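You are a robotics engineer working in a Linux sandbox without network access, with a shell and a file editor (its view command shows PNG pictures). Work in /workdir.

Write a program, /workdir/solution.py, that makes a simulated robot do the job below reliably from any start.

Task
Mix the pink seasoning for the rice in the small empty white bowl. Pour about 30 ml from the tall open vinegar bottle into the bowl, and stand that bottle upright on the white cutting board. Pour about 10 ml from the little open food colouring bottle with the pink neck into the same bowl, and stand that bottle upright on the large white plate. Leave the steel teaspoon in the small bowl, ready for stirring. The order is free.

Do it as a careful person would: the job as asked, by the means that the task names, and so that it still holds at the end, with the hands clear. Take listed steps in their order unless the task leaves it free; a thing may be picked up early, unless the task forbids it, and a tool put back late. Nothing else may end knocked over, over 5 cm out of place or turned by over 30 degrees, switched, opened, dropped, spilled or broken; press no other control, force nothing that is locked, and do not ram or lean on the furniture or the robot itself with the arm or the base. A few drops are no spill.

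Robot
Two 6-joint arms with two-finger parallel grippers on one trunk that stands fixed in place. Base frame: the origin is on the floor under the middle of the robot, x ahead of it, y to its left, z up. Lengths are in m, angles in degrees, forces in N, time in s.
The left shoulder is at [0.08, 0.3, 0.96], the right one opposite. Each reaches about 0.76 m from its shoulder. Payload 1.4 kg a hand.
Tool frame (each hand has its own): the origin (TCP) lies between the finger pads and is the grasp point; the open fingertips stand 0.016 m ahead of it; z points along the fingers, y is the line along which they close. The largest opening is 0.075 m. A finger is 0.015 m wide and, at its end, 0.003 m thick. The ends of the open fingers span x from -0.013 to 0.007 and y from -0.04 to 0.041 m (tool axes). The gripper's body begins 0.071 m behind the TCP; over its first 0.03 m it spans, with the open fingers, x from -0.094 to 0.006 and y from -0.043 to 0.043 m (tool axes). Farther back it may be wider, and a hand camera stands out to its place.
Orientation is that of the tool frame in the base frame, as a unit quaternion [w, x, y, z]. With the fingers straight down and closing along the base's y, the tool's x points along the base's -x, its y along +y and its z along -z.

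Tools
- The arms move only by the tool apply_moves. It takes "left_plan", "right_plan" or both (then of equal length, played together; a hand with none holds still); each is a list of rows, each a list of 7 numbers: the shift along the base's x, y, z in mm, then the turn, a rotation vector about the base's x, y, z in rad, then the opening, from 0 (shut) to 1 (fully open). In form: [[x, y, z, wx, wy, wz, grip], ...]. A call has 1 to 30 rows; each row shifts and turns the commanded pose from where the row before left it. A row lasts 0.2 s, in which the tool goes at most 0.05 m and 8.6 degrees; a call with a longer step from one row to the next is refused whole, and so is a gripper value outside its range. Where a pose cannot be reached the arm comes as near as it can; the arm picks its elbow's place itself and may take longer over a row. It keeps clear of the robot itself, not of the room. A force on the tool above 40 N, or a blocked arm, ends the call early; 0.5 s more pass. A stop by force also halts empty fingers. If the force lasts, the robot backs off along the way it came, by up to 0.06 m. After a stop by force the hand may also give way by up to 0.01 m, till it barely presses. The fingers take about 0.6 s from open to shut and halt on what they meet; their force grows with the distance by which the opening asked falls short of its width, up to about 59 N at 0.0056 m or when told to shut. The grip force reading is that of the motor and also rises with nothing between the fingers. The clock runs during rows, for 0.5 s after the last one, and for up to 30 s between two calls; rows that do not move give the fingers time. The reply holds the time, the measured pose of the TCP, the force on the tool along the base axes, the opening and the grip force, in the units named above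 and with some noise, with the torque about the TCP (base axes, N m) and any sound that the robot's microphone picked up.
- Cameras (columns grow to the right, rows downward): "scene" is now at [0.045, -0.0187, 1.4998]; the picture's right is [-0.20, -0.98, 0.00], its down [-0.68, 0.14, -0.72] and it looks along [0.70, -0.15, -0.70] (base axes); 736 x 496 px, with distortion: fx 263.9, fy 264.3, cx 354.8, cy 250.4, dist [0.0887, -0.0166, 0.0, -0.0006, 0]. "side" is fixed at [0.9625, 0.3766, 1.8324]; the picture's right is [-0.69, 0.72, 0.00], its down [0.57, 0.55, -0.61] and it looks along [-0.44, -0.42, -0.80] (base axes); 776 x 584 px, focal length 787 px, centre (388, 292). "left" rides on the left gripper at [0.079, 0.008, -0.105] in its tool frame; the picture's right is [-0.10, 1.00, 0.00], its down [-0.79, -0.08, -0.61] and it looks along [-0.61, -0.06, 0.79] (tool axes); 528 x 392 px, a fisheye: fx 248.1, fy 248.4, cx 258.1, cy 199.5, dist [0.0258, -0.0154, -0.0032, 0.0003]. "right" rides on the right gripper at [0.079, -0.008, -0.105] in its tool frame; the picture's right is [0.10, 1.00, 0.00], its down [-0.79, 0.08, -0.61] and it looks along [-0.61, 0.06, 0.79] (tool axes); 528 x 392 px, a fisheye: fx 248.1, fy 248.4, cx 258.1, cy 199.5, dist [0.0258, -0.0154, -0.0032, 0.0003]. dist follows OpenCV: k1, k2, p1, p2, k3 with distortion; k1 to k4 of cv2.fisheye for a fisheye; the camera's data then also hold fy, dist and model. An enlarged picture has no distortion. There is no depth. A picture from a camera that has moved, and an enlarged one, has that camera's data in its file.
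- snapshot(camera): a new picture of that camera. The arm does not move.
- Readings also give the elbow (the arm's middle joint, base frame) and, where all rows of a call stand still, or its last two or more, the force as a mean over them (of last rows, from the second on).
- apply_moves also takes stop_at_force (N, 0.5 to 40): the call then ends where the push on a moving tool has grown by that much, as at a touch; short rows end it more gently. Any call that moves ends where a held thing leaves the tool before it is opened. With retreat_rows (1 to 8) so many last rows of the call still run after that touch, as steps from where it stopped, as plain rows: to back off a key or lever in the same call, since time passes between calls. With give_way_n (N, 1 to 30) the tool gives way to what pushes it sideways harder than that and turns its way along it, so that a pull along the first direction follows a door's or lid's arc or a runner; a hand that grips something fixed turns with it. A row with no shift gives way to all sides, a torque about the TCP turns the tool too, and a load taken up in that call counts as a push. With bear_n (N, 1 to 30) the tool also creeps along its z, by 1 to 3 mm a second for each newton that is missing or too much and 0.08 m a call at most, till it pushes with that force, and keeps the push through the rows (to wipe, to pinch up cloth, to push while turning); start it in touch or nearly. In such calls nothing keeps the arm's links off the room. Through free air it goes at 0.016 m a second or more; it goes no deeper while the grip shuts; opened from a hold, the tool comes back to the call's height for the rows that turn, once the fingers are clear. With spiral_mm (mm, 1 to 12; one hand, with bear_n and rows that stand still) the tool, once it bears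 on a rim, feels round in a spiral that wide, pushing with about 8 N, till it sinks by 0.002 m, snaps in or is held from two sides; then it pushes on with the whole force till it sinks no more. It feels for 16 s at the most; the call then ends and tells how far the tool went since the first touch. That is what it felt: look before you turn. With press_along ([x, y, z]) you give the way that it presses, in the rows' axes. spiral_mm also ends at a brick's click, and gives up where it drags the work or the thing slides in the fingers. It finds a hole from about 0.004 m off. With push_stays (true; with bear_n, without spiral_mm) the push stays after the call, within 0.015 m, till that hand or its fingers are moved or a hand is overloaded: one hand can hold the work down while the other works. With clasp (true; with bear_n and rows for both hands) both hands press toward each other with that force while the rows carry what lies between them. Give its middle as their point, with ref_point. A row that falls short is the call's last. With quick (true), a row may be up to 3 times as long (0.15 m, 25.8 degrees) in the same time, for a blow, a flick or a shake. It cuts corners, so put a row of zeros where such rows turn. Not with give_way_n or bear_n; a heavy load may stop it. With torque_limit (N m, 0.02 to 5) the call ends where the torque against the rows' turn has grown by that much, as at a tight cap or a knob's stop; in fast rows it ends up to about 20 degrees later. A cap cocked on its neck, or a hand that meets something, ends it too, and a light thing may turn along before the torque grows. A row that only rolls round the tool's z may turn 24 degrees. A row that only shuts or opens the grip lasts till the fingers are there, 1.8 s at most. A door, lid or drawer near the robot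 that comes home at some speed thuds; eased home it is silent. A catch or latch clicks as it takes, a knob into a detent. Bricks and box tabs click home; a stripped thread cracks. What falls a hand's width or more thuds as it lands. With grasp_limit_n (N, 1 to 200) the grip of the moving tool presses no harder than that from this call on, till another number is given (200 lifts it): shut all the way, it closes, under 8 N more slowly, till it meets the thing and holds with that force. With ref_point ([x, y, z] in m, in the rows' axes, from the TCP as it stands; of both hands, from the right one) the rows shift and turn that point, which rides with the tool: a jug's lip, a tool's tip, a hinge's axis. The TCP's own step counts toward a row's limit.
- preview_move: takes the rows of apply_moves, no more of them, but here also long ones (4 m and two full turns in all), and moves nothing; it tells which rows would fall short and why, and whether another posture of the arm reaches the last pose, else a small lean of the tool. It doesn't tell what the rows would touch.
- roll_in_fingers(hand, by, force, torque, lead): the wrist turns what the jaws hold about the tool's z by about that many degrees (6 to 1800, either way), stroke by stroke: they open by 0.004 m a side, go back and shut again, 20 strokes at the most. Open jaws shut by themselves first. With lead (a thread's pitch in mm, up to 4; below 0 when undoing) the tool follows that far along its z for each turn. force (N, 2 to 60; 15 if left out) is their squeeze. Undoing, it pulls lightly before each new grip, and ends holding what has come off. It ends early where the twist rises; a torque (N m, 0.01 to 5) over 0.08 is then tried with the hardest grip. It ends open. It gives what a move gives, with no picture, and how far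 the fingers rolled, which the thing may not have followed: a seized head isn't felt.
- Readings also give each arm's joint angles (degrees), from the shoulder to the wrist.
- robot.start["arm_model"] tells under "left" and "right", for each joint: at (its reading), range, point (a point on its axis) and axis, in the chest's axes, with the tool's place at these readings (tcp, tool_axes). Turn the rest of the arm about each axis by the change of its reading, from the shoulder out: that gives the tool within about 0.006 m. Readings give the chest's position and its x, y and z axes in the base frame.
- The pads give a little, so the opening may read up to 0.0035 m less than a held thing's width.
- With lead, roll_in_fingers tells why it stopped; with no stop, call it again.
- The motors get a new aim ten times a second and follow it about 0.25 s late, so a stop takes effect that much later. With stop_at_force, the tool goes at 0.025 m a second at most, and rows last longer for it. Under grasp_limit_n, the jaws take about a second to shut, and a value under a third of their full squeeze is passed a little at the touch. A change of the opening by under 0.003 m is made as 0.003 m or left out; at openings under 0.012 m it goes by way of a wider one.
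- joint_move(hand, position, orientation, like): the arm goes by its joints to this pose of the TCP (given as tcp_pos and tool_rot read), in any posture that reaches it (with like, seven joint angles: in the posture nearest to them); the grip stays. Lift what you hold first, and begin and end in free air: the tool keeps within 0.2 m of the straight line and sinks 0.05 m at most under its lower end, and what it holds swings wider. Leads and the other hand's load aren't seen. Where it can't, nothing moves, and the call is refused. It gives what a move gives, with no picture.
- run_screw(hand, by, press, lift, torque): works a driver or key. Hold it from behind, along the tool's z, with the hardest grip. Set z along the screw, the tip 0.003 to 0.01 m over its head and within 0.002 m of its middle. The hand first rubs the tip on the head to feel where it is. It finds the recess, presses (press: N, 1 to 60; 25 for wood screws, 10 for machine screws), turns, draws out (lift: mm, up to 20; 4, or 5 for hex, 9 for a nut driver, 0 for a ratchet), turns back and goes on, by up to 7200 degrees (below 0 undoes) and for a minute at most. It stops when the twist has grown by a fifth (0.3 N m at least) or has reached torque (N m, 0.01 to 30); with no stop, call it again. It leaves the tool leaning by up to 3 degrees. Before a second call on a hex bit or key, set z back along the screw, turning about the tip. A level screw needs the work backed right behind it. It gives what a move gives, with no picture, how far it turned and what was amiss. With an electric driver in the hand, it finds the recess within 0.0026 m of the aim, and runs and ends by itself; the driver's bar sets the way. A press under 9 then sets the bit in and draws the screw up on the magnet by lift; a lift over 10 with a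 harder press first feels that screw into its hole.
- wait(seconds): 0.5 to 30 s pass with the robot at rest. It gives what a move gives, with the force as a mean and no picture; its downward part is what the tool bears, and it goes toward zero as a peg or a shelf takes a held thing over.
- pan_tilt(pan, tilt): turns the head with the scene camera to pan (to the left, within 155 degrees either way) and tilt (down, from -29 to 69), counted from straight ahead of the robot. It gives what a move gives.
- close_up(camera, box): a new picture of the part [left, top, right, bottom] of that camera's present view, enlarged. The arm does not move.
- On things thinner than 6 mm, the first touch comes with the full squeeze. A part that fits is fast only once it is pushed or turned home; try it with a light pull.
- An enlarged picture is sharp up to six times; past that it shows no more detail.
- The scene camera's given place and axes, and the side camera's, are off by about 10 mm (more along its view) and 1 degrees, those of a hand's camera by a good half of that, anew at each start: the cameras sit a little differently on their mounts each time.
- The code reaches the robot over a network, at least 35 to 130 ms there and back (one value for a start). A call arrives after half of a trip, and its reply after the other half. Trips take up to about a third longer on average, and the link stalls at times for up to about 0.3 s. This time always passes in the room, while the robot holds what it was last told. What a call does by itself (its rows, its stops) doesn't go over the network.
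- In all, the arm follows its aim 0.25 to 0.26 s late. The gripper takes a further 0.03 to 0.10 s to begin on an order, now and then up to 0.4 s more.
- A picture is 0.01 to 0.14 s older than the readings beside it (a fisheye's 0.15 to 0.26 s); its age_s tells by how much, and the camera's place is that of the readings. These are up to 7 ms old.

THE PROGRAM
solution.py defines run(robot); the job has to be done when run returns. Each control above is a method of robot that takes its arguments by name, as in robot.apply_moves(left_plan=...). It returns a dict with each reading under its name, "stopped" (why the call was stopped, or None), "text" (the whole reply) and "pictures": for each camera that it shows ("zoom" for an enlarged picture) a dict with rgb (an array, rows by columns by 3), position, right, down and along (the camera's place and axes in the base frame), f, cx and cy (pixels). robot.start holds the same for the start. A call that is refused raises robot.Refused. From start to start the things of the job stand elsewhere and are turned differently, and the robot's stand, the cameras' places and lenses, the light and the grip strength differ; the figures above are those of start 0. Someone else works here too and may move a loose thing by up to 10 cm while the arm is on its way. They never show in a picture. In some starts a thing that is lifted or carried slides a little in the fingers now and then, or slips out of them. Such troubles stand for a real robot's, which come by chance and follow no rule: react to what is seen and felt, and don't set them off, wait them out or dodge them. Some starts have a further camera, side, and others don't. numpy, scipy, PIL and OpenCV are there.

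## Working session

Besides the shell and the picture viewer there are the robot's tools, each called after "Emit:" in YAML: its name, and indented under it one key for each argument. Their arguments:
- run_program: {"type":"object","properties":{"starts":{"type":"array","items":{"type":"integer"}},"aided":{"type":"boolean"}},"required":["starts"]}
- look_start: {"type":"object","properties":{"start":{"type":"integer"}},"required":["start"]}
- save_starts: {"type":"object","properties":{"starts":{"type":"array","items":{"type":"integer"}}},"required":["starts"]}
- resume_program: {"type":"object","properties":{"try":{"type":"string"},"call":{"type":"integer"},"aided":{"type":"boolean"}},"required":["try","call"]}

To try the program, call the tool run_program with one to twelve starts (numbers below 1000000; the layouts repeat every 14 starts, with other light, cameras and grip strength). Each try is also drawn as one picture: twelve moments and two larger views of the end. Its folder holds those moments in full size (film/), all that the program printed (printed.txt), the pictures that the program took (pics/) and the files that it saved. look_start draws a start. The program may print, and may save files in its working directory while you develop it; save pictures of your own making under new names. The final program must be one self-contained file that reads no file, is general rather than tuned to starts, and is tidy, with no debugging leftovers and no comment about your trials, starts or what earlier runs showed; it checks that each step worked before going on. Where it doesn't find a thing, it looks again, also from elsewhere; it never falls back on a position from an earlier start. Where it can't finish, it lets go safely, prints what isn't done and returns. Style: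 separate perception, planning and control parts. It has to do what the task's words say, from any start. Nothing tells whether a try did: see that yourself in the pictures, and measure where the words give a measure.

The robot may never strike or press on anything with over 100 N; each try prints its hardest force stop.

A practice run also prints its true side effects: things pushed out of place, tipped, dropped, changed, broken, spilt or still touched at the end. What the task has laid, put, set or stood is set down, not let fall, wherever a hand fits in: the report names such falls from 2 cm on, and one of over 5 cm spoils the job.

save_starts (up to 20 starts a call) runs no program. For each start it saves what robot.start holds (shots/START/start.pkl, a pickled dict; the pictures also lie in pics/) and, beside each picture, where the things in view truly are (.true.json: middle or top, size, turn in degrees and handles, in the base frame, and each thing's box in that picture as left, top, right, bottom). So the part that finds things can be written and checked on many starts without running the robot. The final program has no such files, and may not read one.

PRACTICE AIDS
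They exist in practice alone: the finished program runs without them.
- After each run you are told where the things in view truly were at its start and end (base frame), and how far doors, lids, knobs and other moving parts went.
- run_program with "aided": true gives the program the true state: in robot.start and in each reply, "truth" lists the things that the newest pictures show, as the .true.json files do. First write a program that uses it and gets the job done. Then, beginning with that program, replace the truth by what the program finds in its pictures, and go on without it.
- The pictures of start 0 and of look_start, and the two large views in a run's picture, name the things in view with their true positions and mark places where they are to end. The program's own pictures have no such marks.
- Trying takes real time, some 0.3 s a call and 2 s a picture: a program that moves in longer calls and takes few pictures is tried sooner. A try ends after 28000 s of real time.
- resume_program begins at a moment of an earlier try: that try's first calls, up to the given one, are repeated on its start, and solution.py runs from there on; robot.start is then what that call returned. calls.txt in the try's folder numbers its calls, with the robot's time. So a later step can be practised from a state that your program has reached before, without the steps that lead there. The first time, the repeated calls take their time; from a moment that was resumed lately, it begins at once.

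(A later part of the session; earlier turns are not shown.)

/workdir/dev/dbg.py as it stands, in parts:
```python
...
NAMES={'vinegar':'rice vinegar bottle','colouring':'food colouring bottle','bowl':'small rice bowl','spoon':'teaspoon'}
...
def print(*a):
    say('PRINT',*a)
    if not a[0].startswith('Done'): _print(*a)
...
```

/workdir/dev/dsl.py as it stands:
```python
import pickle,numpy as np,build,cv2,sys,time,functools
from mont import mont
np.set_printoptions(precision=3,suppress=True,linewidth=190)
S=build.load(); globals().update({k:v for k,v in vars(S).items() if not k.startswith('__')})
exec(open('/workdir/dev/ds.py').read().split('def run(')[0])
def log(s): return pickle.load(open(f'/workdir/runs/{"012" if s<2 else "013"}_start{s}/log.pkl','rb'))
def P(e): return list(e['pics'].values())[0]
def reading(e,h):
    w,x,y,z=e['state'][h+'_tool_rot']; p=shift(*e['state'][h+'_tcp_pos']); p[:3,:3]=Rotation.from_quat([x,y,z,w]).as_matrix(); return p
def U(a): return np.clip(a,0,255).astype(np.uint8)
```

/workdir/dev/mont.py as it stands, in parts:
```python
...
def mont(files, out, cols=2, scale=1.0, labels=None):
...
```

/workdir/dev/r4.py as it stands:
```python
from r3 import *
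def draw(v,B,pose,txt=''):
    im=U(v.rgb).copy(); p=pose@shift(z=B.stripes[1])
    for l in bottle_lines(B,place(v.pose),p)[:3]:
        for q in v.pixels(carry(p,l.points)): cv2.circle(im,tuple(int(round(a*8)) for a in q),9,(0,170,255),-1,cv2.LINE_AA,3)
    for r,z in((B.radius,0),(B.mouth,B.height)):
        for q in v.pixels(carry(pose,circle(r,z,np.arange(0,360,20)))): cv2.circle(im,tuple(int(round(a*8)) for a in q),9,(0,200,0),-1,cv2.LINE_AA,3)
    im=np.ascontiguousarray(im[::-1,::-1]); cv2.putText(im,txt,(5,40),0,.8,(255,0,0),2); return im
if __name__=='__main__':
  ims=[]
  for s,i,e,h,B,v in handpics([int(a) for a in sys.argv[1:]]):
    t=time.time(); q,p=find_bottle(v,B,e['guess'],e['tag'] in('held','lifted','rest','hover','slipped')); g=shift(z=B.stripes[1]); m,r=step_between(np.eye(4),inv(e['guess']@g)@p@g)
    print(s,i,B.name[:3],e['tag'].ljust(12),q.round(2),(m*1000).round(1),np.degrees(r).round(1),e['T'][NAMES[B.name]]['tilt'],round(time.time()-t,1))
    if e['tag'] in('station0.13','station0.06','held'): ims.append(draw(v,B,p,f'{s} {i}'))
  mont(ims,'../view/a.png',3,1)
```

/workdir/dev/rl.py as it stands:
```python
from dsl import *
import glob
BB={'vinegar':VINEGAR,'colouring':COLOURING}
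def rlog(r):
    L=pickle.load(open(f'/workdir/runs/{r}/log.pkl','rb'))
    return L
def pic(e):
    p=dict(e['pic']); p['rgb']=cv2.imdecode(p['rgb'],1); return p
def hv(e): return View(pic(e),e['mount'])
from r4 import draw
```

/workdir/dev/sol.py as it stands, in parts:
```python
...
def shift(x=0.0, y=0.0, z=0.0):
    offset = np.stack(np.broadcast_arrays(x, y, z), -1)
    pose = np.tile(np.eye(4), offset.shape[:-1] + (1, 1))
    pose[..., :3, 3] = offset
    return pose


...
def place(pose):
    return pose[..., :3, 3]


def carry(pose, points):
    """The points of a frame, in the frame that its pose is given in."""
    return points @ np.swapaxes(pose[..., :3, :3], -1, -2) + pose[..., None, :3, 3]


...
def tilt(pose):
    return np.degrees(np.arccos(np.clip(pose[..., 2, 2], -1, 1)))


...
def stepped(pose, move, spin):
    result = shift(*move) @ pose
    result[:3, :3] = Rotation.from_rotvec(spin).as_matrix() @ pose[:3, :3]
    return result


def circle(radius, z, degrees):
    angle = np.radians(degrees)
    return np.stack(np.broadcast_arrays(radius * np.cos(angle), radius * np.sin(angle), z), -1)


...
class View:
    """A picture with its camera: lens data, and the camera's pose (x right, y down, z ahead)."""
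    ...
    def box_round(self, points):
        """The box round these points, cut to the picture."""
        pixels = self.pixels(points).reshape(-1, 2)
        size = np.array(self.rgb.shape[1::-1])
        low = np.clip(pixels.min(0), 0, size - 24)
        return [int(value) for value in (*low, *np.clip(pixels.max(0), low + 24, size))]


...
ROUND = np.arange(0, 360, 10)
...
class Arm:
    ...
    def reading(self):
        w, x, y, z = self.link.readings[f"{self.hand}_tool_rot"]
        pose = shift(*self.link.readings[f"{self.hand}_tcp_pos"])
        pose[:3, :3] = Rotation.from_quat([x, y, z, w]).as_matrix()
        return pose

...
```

View /workdir/view/a.png

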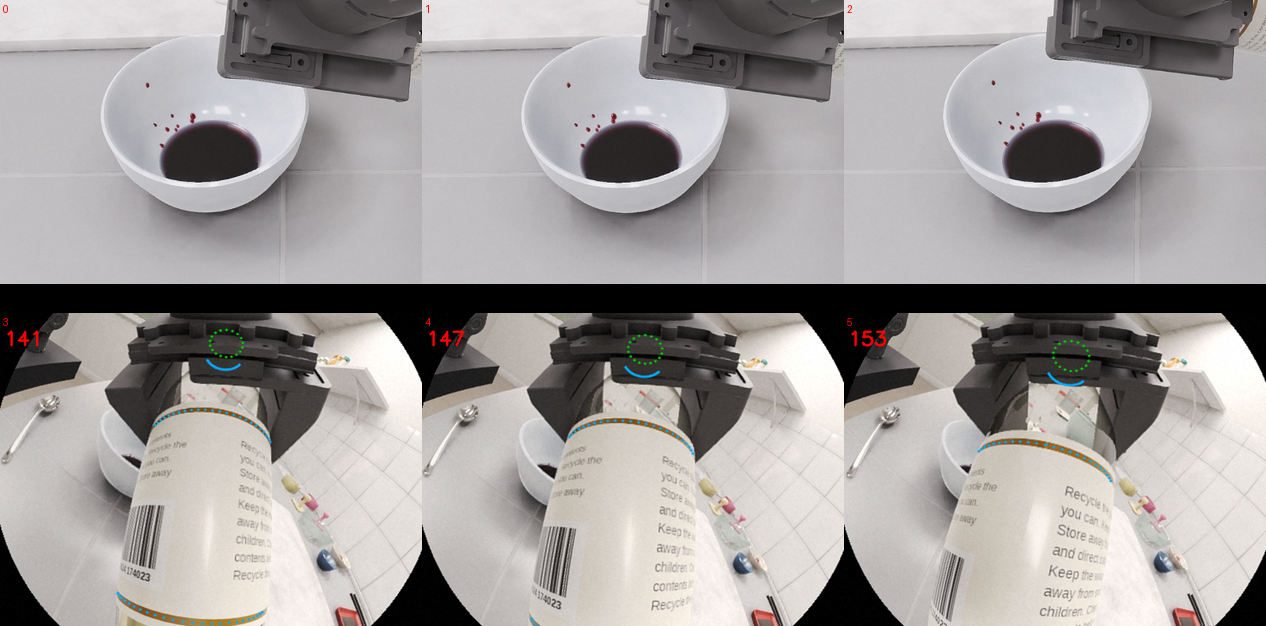

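```bash
cd /workdir/dev; cat > a12.py <<'E'
from rl import *
import re
def skews(r):
    out=[]
    for l in open(f'../runs/{r}/dbg.txt'):
        m=re.match(r'\d+ \[\d+ p(\d+)\] agree (\w+) \[(.*?)\] skew \[(.*?)\] \[(.*?)\]',l)
        if m: f=lambda s:np.array(s.split(),float); out.append((int(m[1]),m[2],f(m[3])/1000,stepped(np.eye(4),f(m[4])/1000,np.radians(f(m[5])))))
    return out
if __name__=='__main__':
  for s in (0,1,2,4,5,6,7,8,9,10,11,12):
    r=f'019_start{s}'; L=rlog(r); K=skews(r); seen=set()
    sb=[re.search(r'bow\[(.*?)\]',l)[1] for l in open(f'../runs/{r}/dbg.txt') if 'update' in l][0]; sb=np.array(sb.split(),float)-L[9]['T']['small rice bowl']['centre'][:2]
    for i,e in enumerate(L):
        if 'B' in e and e['held']:
            B=BB[e['B']]; t=e['T'][NAMES[B.name]]; h=e['args']['camera']; key=(B.name,t['tilt']>30)
            if key in seen or not key[1]: continue
            seen.add(key); k=[k for k in K if k[0]<=i and k[1]==h][-1]
            c=shift(z=B.height/2); raw=reading(e,h)@e['res'][1]@c; cor=reading(e,h)@k[3]@e['res'][1]@c
            mm=lambda x:(np.array(x)*1000).round().astype(int)
            print(s,B.name[:3],h[0],'skew',mm(place(k[3])),np.degrees(Rotation.from_matrix(k[3][:3,:3]).as_rotvec()).round(0),'raw-true',mm(place(raw)-t['centre']),'cor-true',mm(place(cor)-t['centre']),'bowl bel-true',mm(sb+k[2][:2]),'tilt',t['tilt'],round(tilt(raw)),round(tilt(cor)))
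E
python3 a12.py
```

```text
0 col l skew [-3  0 -1] [-1. -4.  2.] raw-true [ 6  4 -4] cor-true [ 4  1 -3] bowl bel-true [ 8 -1] tilt 59 60 59
0 vin r skew [13  0  4] [ 0.  3. -0.] raw-true [-1  3  8] cor-true [ 1 -8  0] bowl bel-true [ 3 -4] tilt 60 58 60
1 col r skew [-2  0 -1] [-1. -5.  1.] raw-true [ 2 -2 -3] cor-true [ 3 -4 -2] bowl bel-true [9 1] tilt 61 63 60
1 vin r skew [-5  0 -2] [-0. -1. -1.] raw-true [ 5 -2 -4] cor-true [ 4  2 -1] bowl bel-true [-2  5] tilt 60 61 60
2 col l skew [2 0 2] [ 1. -2. -2.] raw-true [ 1 -2  2] cor-true [ 2 -4  0] bowl bel-true [ 4 -7] tilt 61 60 59
2 vin r skew [1 0 0] [ 0.  0. -2.] raw-true [ 3 -3  1] cor-true [ 3 -4  1] bowl bel-true [3 2] tilt 60 59 60
4 col l skew [-3  0 -2] [ 1. -5. -2.] raw-true [ 3  1 -2] cor-true [ 0 -2 -1] bowl bel-true [5 2] tilt 61 65 60
5 col l skew [6 0 4] [-1. -1.  1.] raw-true [ 0 -1  8] cor-true [-1 -7  4] bowl bel-true [ 1 -2] tilt 58 61 59
5 vin l skew [12  0  6] [-1.  1.  1.] raw-true [1 1 5] cor-true [ 5 10 -3] bowl bel-true [3 0] tilt 59 58 59
6 col l skew [5 0 3] [ 1. -2. -2.] raw-true [ 2 -8  5] cor-true [ 6 -5  2] bowl bel-true [ 1 -7] tilt 58 63 60
7 col r skew [13  0  8] [ 0.  0. -0.] raw-true [-2  3  9] cor-true [ 4 -9  1] bowl bel-true [-3 10] tilt 57 60 60
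8 col l skew [0 0 0] [ 1. -3. -2.] raw-true [ 3  1 -1] cor-true [ 4  1 -1] bowl bel-true [ -2 -10] tilt 62 61 60
8 vin l skew [1 0 0] [ 0. -1.  1.] raw-true [4 2 1] cor-true [4 3 1] bowl bel-true [8 5] tilt 57 60 59
9 col l skew [0 0 0] [-1. -4.  2.] raw-true [2 3 2] cor-true [2 3 2] bowl bel-true [1 0] tilt 60 64 59
9 vin r skew [4 0 1] [ 1.  1. -3.] raw-true [ 1 -2  2] cor-true [ 2 -6 -1] bowl bel-true [-6 -5] tilt 60 54 57
10 col r skew [8 0 5] [-2. -2.  3.] raw-true [4 6 9] cor-true [10  0  5] bowl bel-true [4 3] tilt 56 62 58
10 vin r skew [7 0 5] [-2.  2.  3.] raw-true [ 3  0 10] cor-true [ 6 -7  5] bowl bel-true [-3  0] tilt 58 62 60
11 col l skew [-8  0 -6] [-1. -7.  1.] raw-true [  7   8 -11] cor-true [ 2  0 -7] bowl bel-true [6 3] tilt 64 64 60
11 vin r skew [20  0  6] [ 1.  4. -4.] raw-true [-4  6 22] cor-true [ 2 -8 10] bowl bel-true [-13   2] tilt 55 54 60
```

```bash
cd /workdir/dev; cat > a13.py <<'E'
from rl import *
def hist(r,name):
    L=rlog(r); last=None; out=[]
    for i,e in enumerate(L):
        if e.get('B')==name and e['held']:
            H=inv(e['res'][1]); a=e['res'][1][:3,2]; v=np.r_[place(H)[[0,2]]*1000,np.degrees(np.arctan2(-a[2],-a[0])),np.degrees(np.arcsin(a[1]))]
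            if last is None or (abs(v-last)>[2.5,2.5,.9,.9]).any() or e['res'][0]<.55:
                out.append(f"{e['state']['time']:.0f}s p{i} {v[0]:.0f},{v[1]:.0f},{v[2]:.1f},{v[3]:.1f} T{e['T'][NAMES[name]]['tilt']}"+('!' if e['res'][0]<.55 else '')); last=v
    return out
for a in sys.argv[2:]:
    s,n=a.split(':'); o=hist(f'{sys.argv[1]}_start{s}',{'v':'vinegar','c':'colouring'}[n]); print(a,len(o),' | '.join(o[:26]))
E
python3 a13.py 019 11:v 11:c 2:c 2:v 8:v 10:v 10:c 0:v 1:v 5:v 9:v 0:c 1:c
```

```text
11:v 18 240s p47 8,100,14.5,1.4 T1 | 439s p81 8,101,15.3,-0.5 T54 | 452s p83 10,100,17.8,0.2 T56 | 512s p93 11,100,21.0,0.1 T55 | 537s p97 13,99,24.9,0.0 T55 | 576s p105 17,101,22.1,-0.7 T60 | 589s p107 22,102,19.5,-0.7 T60 | 629s p115 24,103,18.4,-0.3 T59 | 641s p117 29,105,15.4,-0.1 T60 | 645s p119 32,106,14.0,-1.2 T58 | 667s p123 32,106,13.9,0.0 T59 | 735s p135 34,107,12.5,-0.6 T59 | 804s p147 36,117,10.4,0.1 T59! | 804s p148 37,116,10.6,-0.5 T59! | 828s p153 38,128,9.6,-3.7 T54! | 828s p154 38,128,9.3,-3.4 T54! | 852s p159 39,134,10.1,-2.5 T57 | 867s p162 40,136,9.8,-1.2 T2
11:c 2 59s p14 -0,46,37.3,-0.4 T1 | 67s p16 -0,46,38.3,-0.8 T64
2:c 34 59s p14 0,56,33.8,-0.7 T0 | 92s p20 1,56,35.4,-0.1 T61 | 179s p34 1,56,39.4,0.0 T59 | 270s p48 1,56,38.1,-0.6 T61 | 309s p54 1,56,40.8,-0.6 T57 | 360s p62 1,56,43.9,-0.4 T57 | 388s p66 2,57,47.3,-0.1 T60 | 401s p68 2,56,47.7,-1.2 T63 | 490s p82 3,56,51.9,-0.5 T61 | 499s p84 1,58,50.0,-0.4 T3 | 545s p93 -0,50,31.9,-1.1 T1 | 553s p95 1,50,33.3,-0.8 T59 | 613s p105 1,50,35.9,-0.1 T59 | 666s p115 1,50,38.9,-0.2 T59 | 678s p117 2,50,42.4,-0.2 T59 | 705s p123 2,50,45.9,-0.1 T58 | 738s p129 3,50,50.3,-0.6 T58 | 793s p140 0,50,32.2,-0.6 T0 | 802s p142 1,49,35.8,-0.4 T57 | 824s p146 1,49,38.3,0.0 T58 | 1057s p186 1,49,41.7,-0.2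 T59 | 1094s p192 1,49,45.4,-0.3 T59 | 1147s p203 0,49,32.0,-1.1 T1 | 1299s p229 3,49,36.4,-0.3 T58 | 1340s p237 4,49,39.5,-0.4 T59 | 1351s p239 5,49,43.8,-0.2 T58
2:v 9 2311s p410 8,100,15.1,0.5 T1 | 2330s p414 8,100,15.0,1.5 T61 | 2364s p420 10,99,18.7,1.5 T58 | 2375s p422 10,99,18.6,-0.5 T61 | 2397s p426 12,99,22.2,0.2 T59 | 2604s p462 18,101,22.2,0.3 T61 | 2684s p476 22,102,19.5,-0.3 T63 | 2741s p486 7,96,17.7,-2.3 T1 | 2750s p488 11,97,18.1,-1.1 T2
8:v 12 223s p46 7,97,15.8,-1.5 T1 | 232s p48 8,96,17.0,-1.6 T57 | 266s p54 10,96,19.8,-0.3 T57 | 283s p58 10,96,20.2,0.7 T59 | 426s p82 12,96,21.6,0.3 T59 | 584s p106 17,98,22.9,0.6 T58 | 590s p108 22,100,19.9,0.2 T61 | 595s p110 25,101,18.5,0.1 T60 | 796s p142 28,103,16.0,-0.0 T61 | 803s p144 31,104,14.8,0.2 T59 | 827s p148 34,106,12.6,0.3 T61 | 1281s p222 34,107,11.7,0.4 T2
10:v 7 236s p47 9,95,21.7,0.0 T1 | 244s p49 9,95,22.5,1.5 T58 | 344s p67 10,95,24.2,0.8 T57 | 440s p83 12,95,23.8,-0.3 T59 | 478s p89 15,96,22.5,-0.6 T60 | 640s p121 7,109,7.4,-0.7 T1 | 656s p124 9,109,7.2,0.3 T1
10:c 3 56s p14 0,49,32.2,-0.3 T1 | 66s p16 1,49,34.9,-0.2 T56 | 174s p34 1,49,37.8,0.1 T57
0:v 2 260s p51 6,96,15.4,0.4 T1 | 432s p81 7,97,16.9,0.2 T60
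1:v 1 268s p51 9,97,15.6,-0.7 T1
5:v 5 143s p31 6,92,16.0,0.5 T0 | 285s p55 9,91,19.4,-0.9 T59 | 297s p57 10,90,21.4,0.1 T59 | 425s p79 16,92,22.2,0.8 T60 | 523s p94 15,93,21.2,0.4 T1
9:v 6 245s p47 7,96,16.1,0.9 T0 | 253s p49 7,96,17.1,-1.4 T60 | 275s p53 7,96,17.1,0.9 T64 | 482s p87 7,95,18.1,0.9 T62 | 495s p89 7,95,17.8,-0.2 T62 | 504s p91 7,95,17.5,-1.4 T1
0:c 3 58s p14 -4,52,28.6,0.4 T1 | 66s p16 -5,52,29.9,0.4 T59 | 112s p24 -4,52,29.7,-0.5 T61
1:c 3 56s p14 -1,48,32.9,-0.6 T1 | 125s p26 -1,48,33.9,-0.5 T61 | 164s p32 -1,48,32.9,0.4 T61
```

```bash
cd /workdir/dev; cat > a14.py <<'E'
from rl import *
ims=[];lab=[]
def crop(e,n=260):
    v=View(pic(e)); b=v.box_round(carry(e['bowl'],circle(.06,np.array([[0],[.06]]),ROUND))); return cv2.resize(U(v.rgb)[b[1]:b[3],b[0]:b[2]],(n,n),interpolation=cv2.INTER_AREA)
if __name__=='__main__':
  for s,t in ((0,44),(1,47),(2,65),(8,40),(9,48),(10,49),(5,28),(4,11),(11,9)):
    L=rlog(f'019_start{s}'); e=[e for e in L if 'bowl' in e][-1]; ims.append(crop(e)); lab.append(f"s{s} {e['res']:.1f} true {t}")
    if s==5: bad=[e for e in L if 'bowl' in e and e['res'] and e['res']>100][0]
    if s in(0,8,5,11,10): ims.append(cv2.resize(U(pic(L[-1])['rgb'])[:,68:460],(260,260))); lab.append(f's{s} end')
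  ims.append(crop(bad)); lab.append('138')
  mont(ims,'../view/a.png',5,1,lab)
E
python3 a14.py; awk '$2>=902 && $2<=913' ../runs/019_start11/calls.txt | paste -sd';'; python3 - <<'E'
from rl import *
L=rlog('019_start11'); print([L[i]['state']['right_joint angles'] for i in (162,169,176)], L[169]['state']['right_force'])
L=rlog('019_start12'); print([(L[i]['state']['right_joint angles'],L[i]['state']['right_tcp_pos']) for i in (14,15)])
E
awk '$2>=56 && $2<=70' ../runs/019_start12/calls.txt | paste -sd';'
```

```text
481 902.4 s apply_moves;482 903.4 s apply_moves;483 903.5 s snapshot;484 905.1 s apply_moves;485 906.3 s apply_moves;486 907.4 s wait;487 909.3 s apply_moves;488 910.1 s apply_moves;489 911.2 s apply_moves;490 912.2 s apply_moves
[[24.1, 53.2, 0.0, 44.7, -2.3, 91.0, 1.5], [24.2, 43.3, 0.0, 68.2, -10.2, 91.1, 1.6], [24.4, 41.2, 0.0, 75.7, -24.4, 91.2, 1.7]] [-0.6, 0.5, 1.1]
[([43.1, 22.5, 0.0, 92.7, 7.5, 100.6, 8.0], [0.4752, 0.0546, 0.9887]), ([-60.2, -21.3, 0.0, 105.1, 22.7, 89.0, 1.0], [0.2512, -0.627, 1.1819])]
44 56.8 s apply_moves;45 56.9 s close_up;46 60.0 s apply_moves;47 66.6 s apply_moves;48 68.6 s apply_moves;49 68.6 s close_up;50 68.7 s close_up
```

View /workdir/view/a.png

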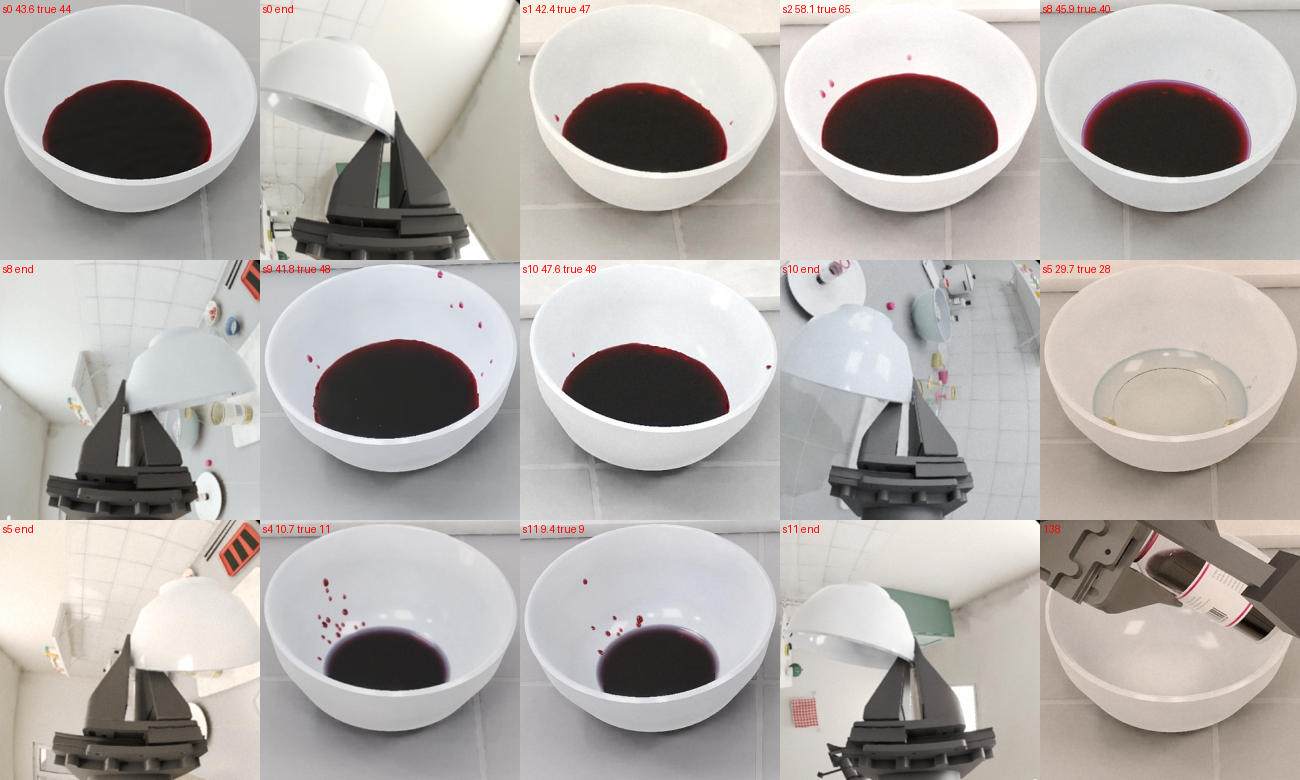

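```bash
cd /workdir/dev; wc -l parts/*.py; cat parts/00_head.py parts/10_geometry.py
```

```text
   83 parts/00_head.py
  127 parts/10_geometry.py
  603 parts/20_perception.py
  366 parts/30_planning.py
  157 parts/40_control.py
  383 parts/50_job.py
 1719 total
"""Mix the pink rice seasoning: dose two bottles into the bowl, put them away, add the spoon.

Parts: the things, geometry, perception, planning, control and the job itself.
Lengths are in m, angles in degrees, volumes in ml. Poses are 4x4 matrices, and most functions
take whole stacks of them.
"""
from dataclasses import dataclass

import cv2
import numpy as np
from numpy.linalg import inv, norm
from scipy.ndimage import gaussian_filter1d, map_coordinates
from scipy.spatial.transform import Rotation


class Setback(Exception):
    """A step did not work; the job looks again and repeats it."""


class GiveUp(Exception):
    """The job cannot be finished."""


# ======================================================================================
# The things
# ======================================================================================

COUNTER = 0.900
BOARD_SIZE, BOARD_TOP = np.array([0.264, 0.380]), 0.011
PLATE_RADIUS, PLATE_RIM, PLATE_FLAT, PLATE_TOP = 0.100, 0.019, 0.058, 0.006
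BOWL_RADIUS, BOWL_RIM, BOWL_FLOOR = 0.0583, 0.059, 0.008
BOWL_INSIDE = np.array([(0.0, 0.0074), (0.016, 0.0075), (0.024, 0.0092), (0.0293, 0.0118), (0.034, 0.0146),
                        (0.0375, 0.0173), (0.040, 0.0197), (0.0431, 0.0236), (0.0453, 0.0277),
                        (0.0486, 0.0345), (0.0520, 0.0470)])  # radius and height
SPOON_LENGTH = 0.140


@dataclass(frozen=True)
class Bottle:
    name: str
    radius: float
    height: float
    mouth: float          # radius of the lip
    ring: tuple           # radius and height of the coloured neck ring
    stripes: tuple        # heights of the label's two stripes
    absorbs: int          # the colour channel in which ring and stripes are dark
    weight: float         # N
    squeeze: float        # N
    grips: tuple          # TCP beyond the axis, TCP above the foot, pitch of the tool, cost
    dose: float
    yield_per_degree: float
    goal: str


COLOURING = Bottle(
    "colouring", radius=0.0153, height=0.086, mouth=0.009, ring=(0.0105, 0.0672), stripes=(0.0168, 0.0417),
    absorbs=1, weight=0.8, squeeze=40, dose=10.0, yield_per_degree=2.0, goal="plate",
    grips=((-0.003, 0.046, 33, 0), (-0.003, 0.044, 38, 0), (-0.004, 0.051, 29, 0.3), (-0.004, 0.057, 30, 1)))
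VINEGAR = Bottle(
    "vinegar", radius=0.029, height=0.198, mouth=0.013, ring=(0.0142, 0.1815), stripes=(0.0326, 0.100),
    absorbs=2, weight=4.5, squeeze=200, dose=30.0, yield_per_degree=19.0, goal="board",
    grips=((0.005, 0.094, 16, 0), (0.005, 0.089, 23, 0), (0.005, 0.105, 8, 0.8)))

BOTTLES = {bottle.name: bottle for bottle in (COLOURING, VINEGAR)}
CAPS = {"pink cap": COLOURING, "yellow cap": VINEGAR}

# What a thing takes up, as upright rings in its own frame: x, height, ring radius, thickness.
BULK = {
    "vinegar": [(0, z, 0, t) for z, t in ((0.015, 0.032), (0.04, 0.031), (0.065, 0.031),
                                          (0.09, 0.031), (0.115, 0.030), (0.14, 0.024),
                                          (0.165, 0.018), (0.186, 0.018))],
    "colouring": [(0, z, 0, t) for z, t in ((0.009, 0.018), (0.03, 0.018), (0.05, 0.017),
                                            (0.068, 0.013), (0.079, 0.011))],
    "bowl": [(0, z, r, 0.005) for r, z in ((0.056, 0.057), (0.054, 0.047), (0.051, 0.036),
                                           (0.047, 0.025), (0.040, 0.015), (0.030, 0.007))],
    "plate": [(0, 0.015, 0.096, 0.005), (0, 0.010, 0.084, 0.006), (0, 0.005, 0.071, 0.006)],
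    "spoon": [(0.012, 0.002, 0, 0.012), (0.031, 0.002, 0, 0.013)]
             + [(x, 0.007, 0, 0.007) for x in (0.055, 0.075, 0.095, 0.115, 0.133)],
    "yellow cap": [(0, 0.008, 0.008, 0.010)],
    "pink cap": [(0, 0.008, 0.004, 0.010)],
}


# ======================================================================================
# Geometry
# ======================================================================================

X, Y, Z = range(3)
HANDS = ("left", "right")
SHOULDER = {"left": np.array([0.06, 0.3, 0.96]), "right": np.array([0.06, -0.3, 0.96])}
UPPER_ARM, FOREARM, WRIST, FLANGE = 0.264, (0.245, 0.060), 0.074, (0.044, 0.0, 0.1663)
JOINT_MIN = np.array([-140, -88, 2, -88, -88, -118])
JOINT_MAX = np.array([140, 118, 175, 88, 88, 118])
OPENING = 0.075


def shift(x=0.0, y=0.0, z=0.0):
    offset = np.stack(np.broadcast_arrays(x, y, z), -1)
    pose = np.tile(np.eye(4), offset.shape[:-1] + (1, 1))
    pose[..., :3, 3] = offset
    return pose


def turn(axis, degrees):
    angle = np.radians(degrees)
    i, j = (axis + 1) % 3, (axis + 2) % 3
    pose = np.tile(np.eye(4), np.shape(angle) + (1, 1))
    pose[..., i, i] = pose[..., j, j] = np.cos(angle)
    pose[..., j, i], pose[..., i, j] = np.sin(angle), -np.sin(angle)
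    return pose


LEVEL_TOOL = turn(Y, 90)  # fingers along +x, camera below


def place(pose):
    return pose[..., :3, 3]


def carry(pose, points):
    """The points of a frame, in the frame that its pose is given in."""
    return points @ np.swapaxes(pose[..., :3, :3], -1, -2) + pose[..., None, :3, 3]


def heading(vector):
    return np.degrees(np.arctan2(vector[..., 1], vector[..., 0]))


def tilt(pose):
    return np.degrees(np.arccos(np.clip(pose[..., 2, 2], -1, 1)))


def apart(a, b):
    """Distance of two poses over the counter."""
    return norm(place(a)[..., :2] - place(b)[..., :2], axis=-1)


def step_between(a, b):
    """Shift and rotation vector (rad) that lead from pose a to pose b."""
    return place(b) - place(a), Rotation.from_matrix(b[:3, :3] @ a[:3, :3].T).as_rotvec()


def stepped(pose, move, spin):
    result = shift(*move) @ pose
    result[:3, :3] = Rotation.from_rotvec(spin).as_matrix() @ pose[:3, :3]
    return result


def circle(radius, z, degrees):
    angle = np.radians(degrees)
    return np.stack(np.broadcast_arrays(radius * np.cos(angle), radius * np.sin(angle), z), -1)


def grid(*axes):
    """All combinations of the given values, one flat array for each axis."""
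    return [values.ravel() for values in np.meshgrid(*axes, indexing="ij")]


def on_board(board, points, margin):
    local = carry(inv(board), points)
    return (np.abs(local[..., :2]) < BOARD_SIZE / 2 - margin).all(-1)


def links(hand, joints):
    """Poses of the forearm, the wrist and the tool."""
    q = np.moveaxis(joints, -1, 0)
    forearm = (shift(*SHOULDER[hand]) @ turn(Z, q[0]) @ shift(0.02) @ turn(Y, q[1])
               @ shift(z=UPPER_ARM) @ turn(Y, q[2] - 90))
    wrist = forearm @ shift(FOREARM[0], 0, FOREARM[1]) @ turn(Y, q[3]) @ shift(WRIST)
    return forearm, wrist, wrist @ turn(Z, q[4]) @ turn(X, q[5]) @ LEVEL_TOOL @ shift(*FLANGE)


def joints_for(hand, tool):
    """Joint angles for a tool pose, and the room left to the limits (degrees, or half mm)."""
    wrist = place(tool @ inv(shift(*FLANGE))) - SHOULDER[hand]
    yaw = heading(wrist)
    local = turn(Z, -yaw) @ tool @ LEVEL_TOOL.T
    pitch = np.arctan2(-local[..., 2, 0], local[..., 0, 0])
    swing = np.arcsin(np.clip(local[..., 1, 0], -1, 1))
    roll = np.arctan2(-local[..., 1, 2], local[..., 1, 1])
    out = norm(wrist[..., :2], axis=-1) - 0.02 - WRIST * np.cos(pitch)
    up = wrist[..., 2] + WRIST * np.sin(pitch)
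    span, forearm = np.hypot(out, up), np.hypot(*FOREARM)
    cosine = (span ** 2 + UPPER_ARM ** 2 - forearm ** 2) / (2 * span * UPPER_ARM)
    rise = np.arctan2(up, out) + np.arccos(np.clip(cosine, -1, 1))
    dip = (np.arctan2(FOREARM[1], FOREARM[0])
           - np.arctan2(up - UPPER_ARM * np.sin(rise), out - UPPER_ARM * np.cos(rise)))
    joints = np.stack([yaw, *np.degrees([np.pi / 2 - rise, dip + rise, pitch - dip, swing, roll])], -1)
    room = np.minimum(joints - JOINT_MIN, JOINT_MAX - joints).min(-1)
    return joints, np.minimum(room, (UPPER_ARM + forearm - span) * 500)


def hand_balls(opening):
    """Balls (x, y, z, radius) in the tool frame that cover the gripper and its camera."""
    finger = ((0, 0.011, 0.005), (-0.003, 0, 0.007), (-0.002, -0.015, 0.008), (-0.018, -0.015, 0.008),
              (-0.004, -0.032, 0.011), (-0.033, -0.03, 0.008), (-0.006, -0.052, 0.015),
              (-0.03, -0.052, 0.013), (-0.055, -0.05, 0.011), (-0.082, -0.055, 0.009))
    return np.array([(x, side * (opening / 2 + 0.8 * r), z, r) for side in (1, -1) for x, z, r in finger]
                    + [(x, y, -0.076, 0.015) for x in (-0.083, -0.057, -0.031, -0.005)
                       for y in (-0.032, 0, 0.032)]
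                    + [(-0.044, 0, z, 0.034) for z in (-0.105, -0.14, -0.175)]
                    + [(x, 0, -0.12, 0.011) for x in (0, 0.02, 0.04, 0.06)]
                    + [(0.087, 0, -0.116, 0.021)])


FINGER_EDGE = np.array([(-0.005, 0, 0.016), (-0.049, 0, -0.031), (-0.093, 0, -0.051)])
WRIST_BALLS = np.array([(0, 0, 0.055, 0.042), (-0.04, 0, 0.01, 0.04), (-WRIST, 0, 0, 0.045)])
FOREARM_BALLS = np.array([(FOREARM[0] * t, 0, FOREARM[1] * t, 0.045) for t in (0, 0.2, 0.4, 0.6, 0.8)])
```

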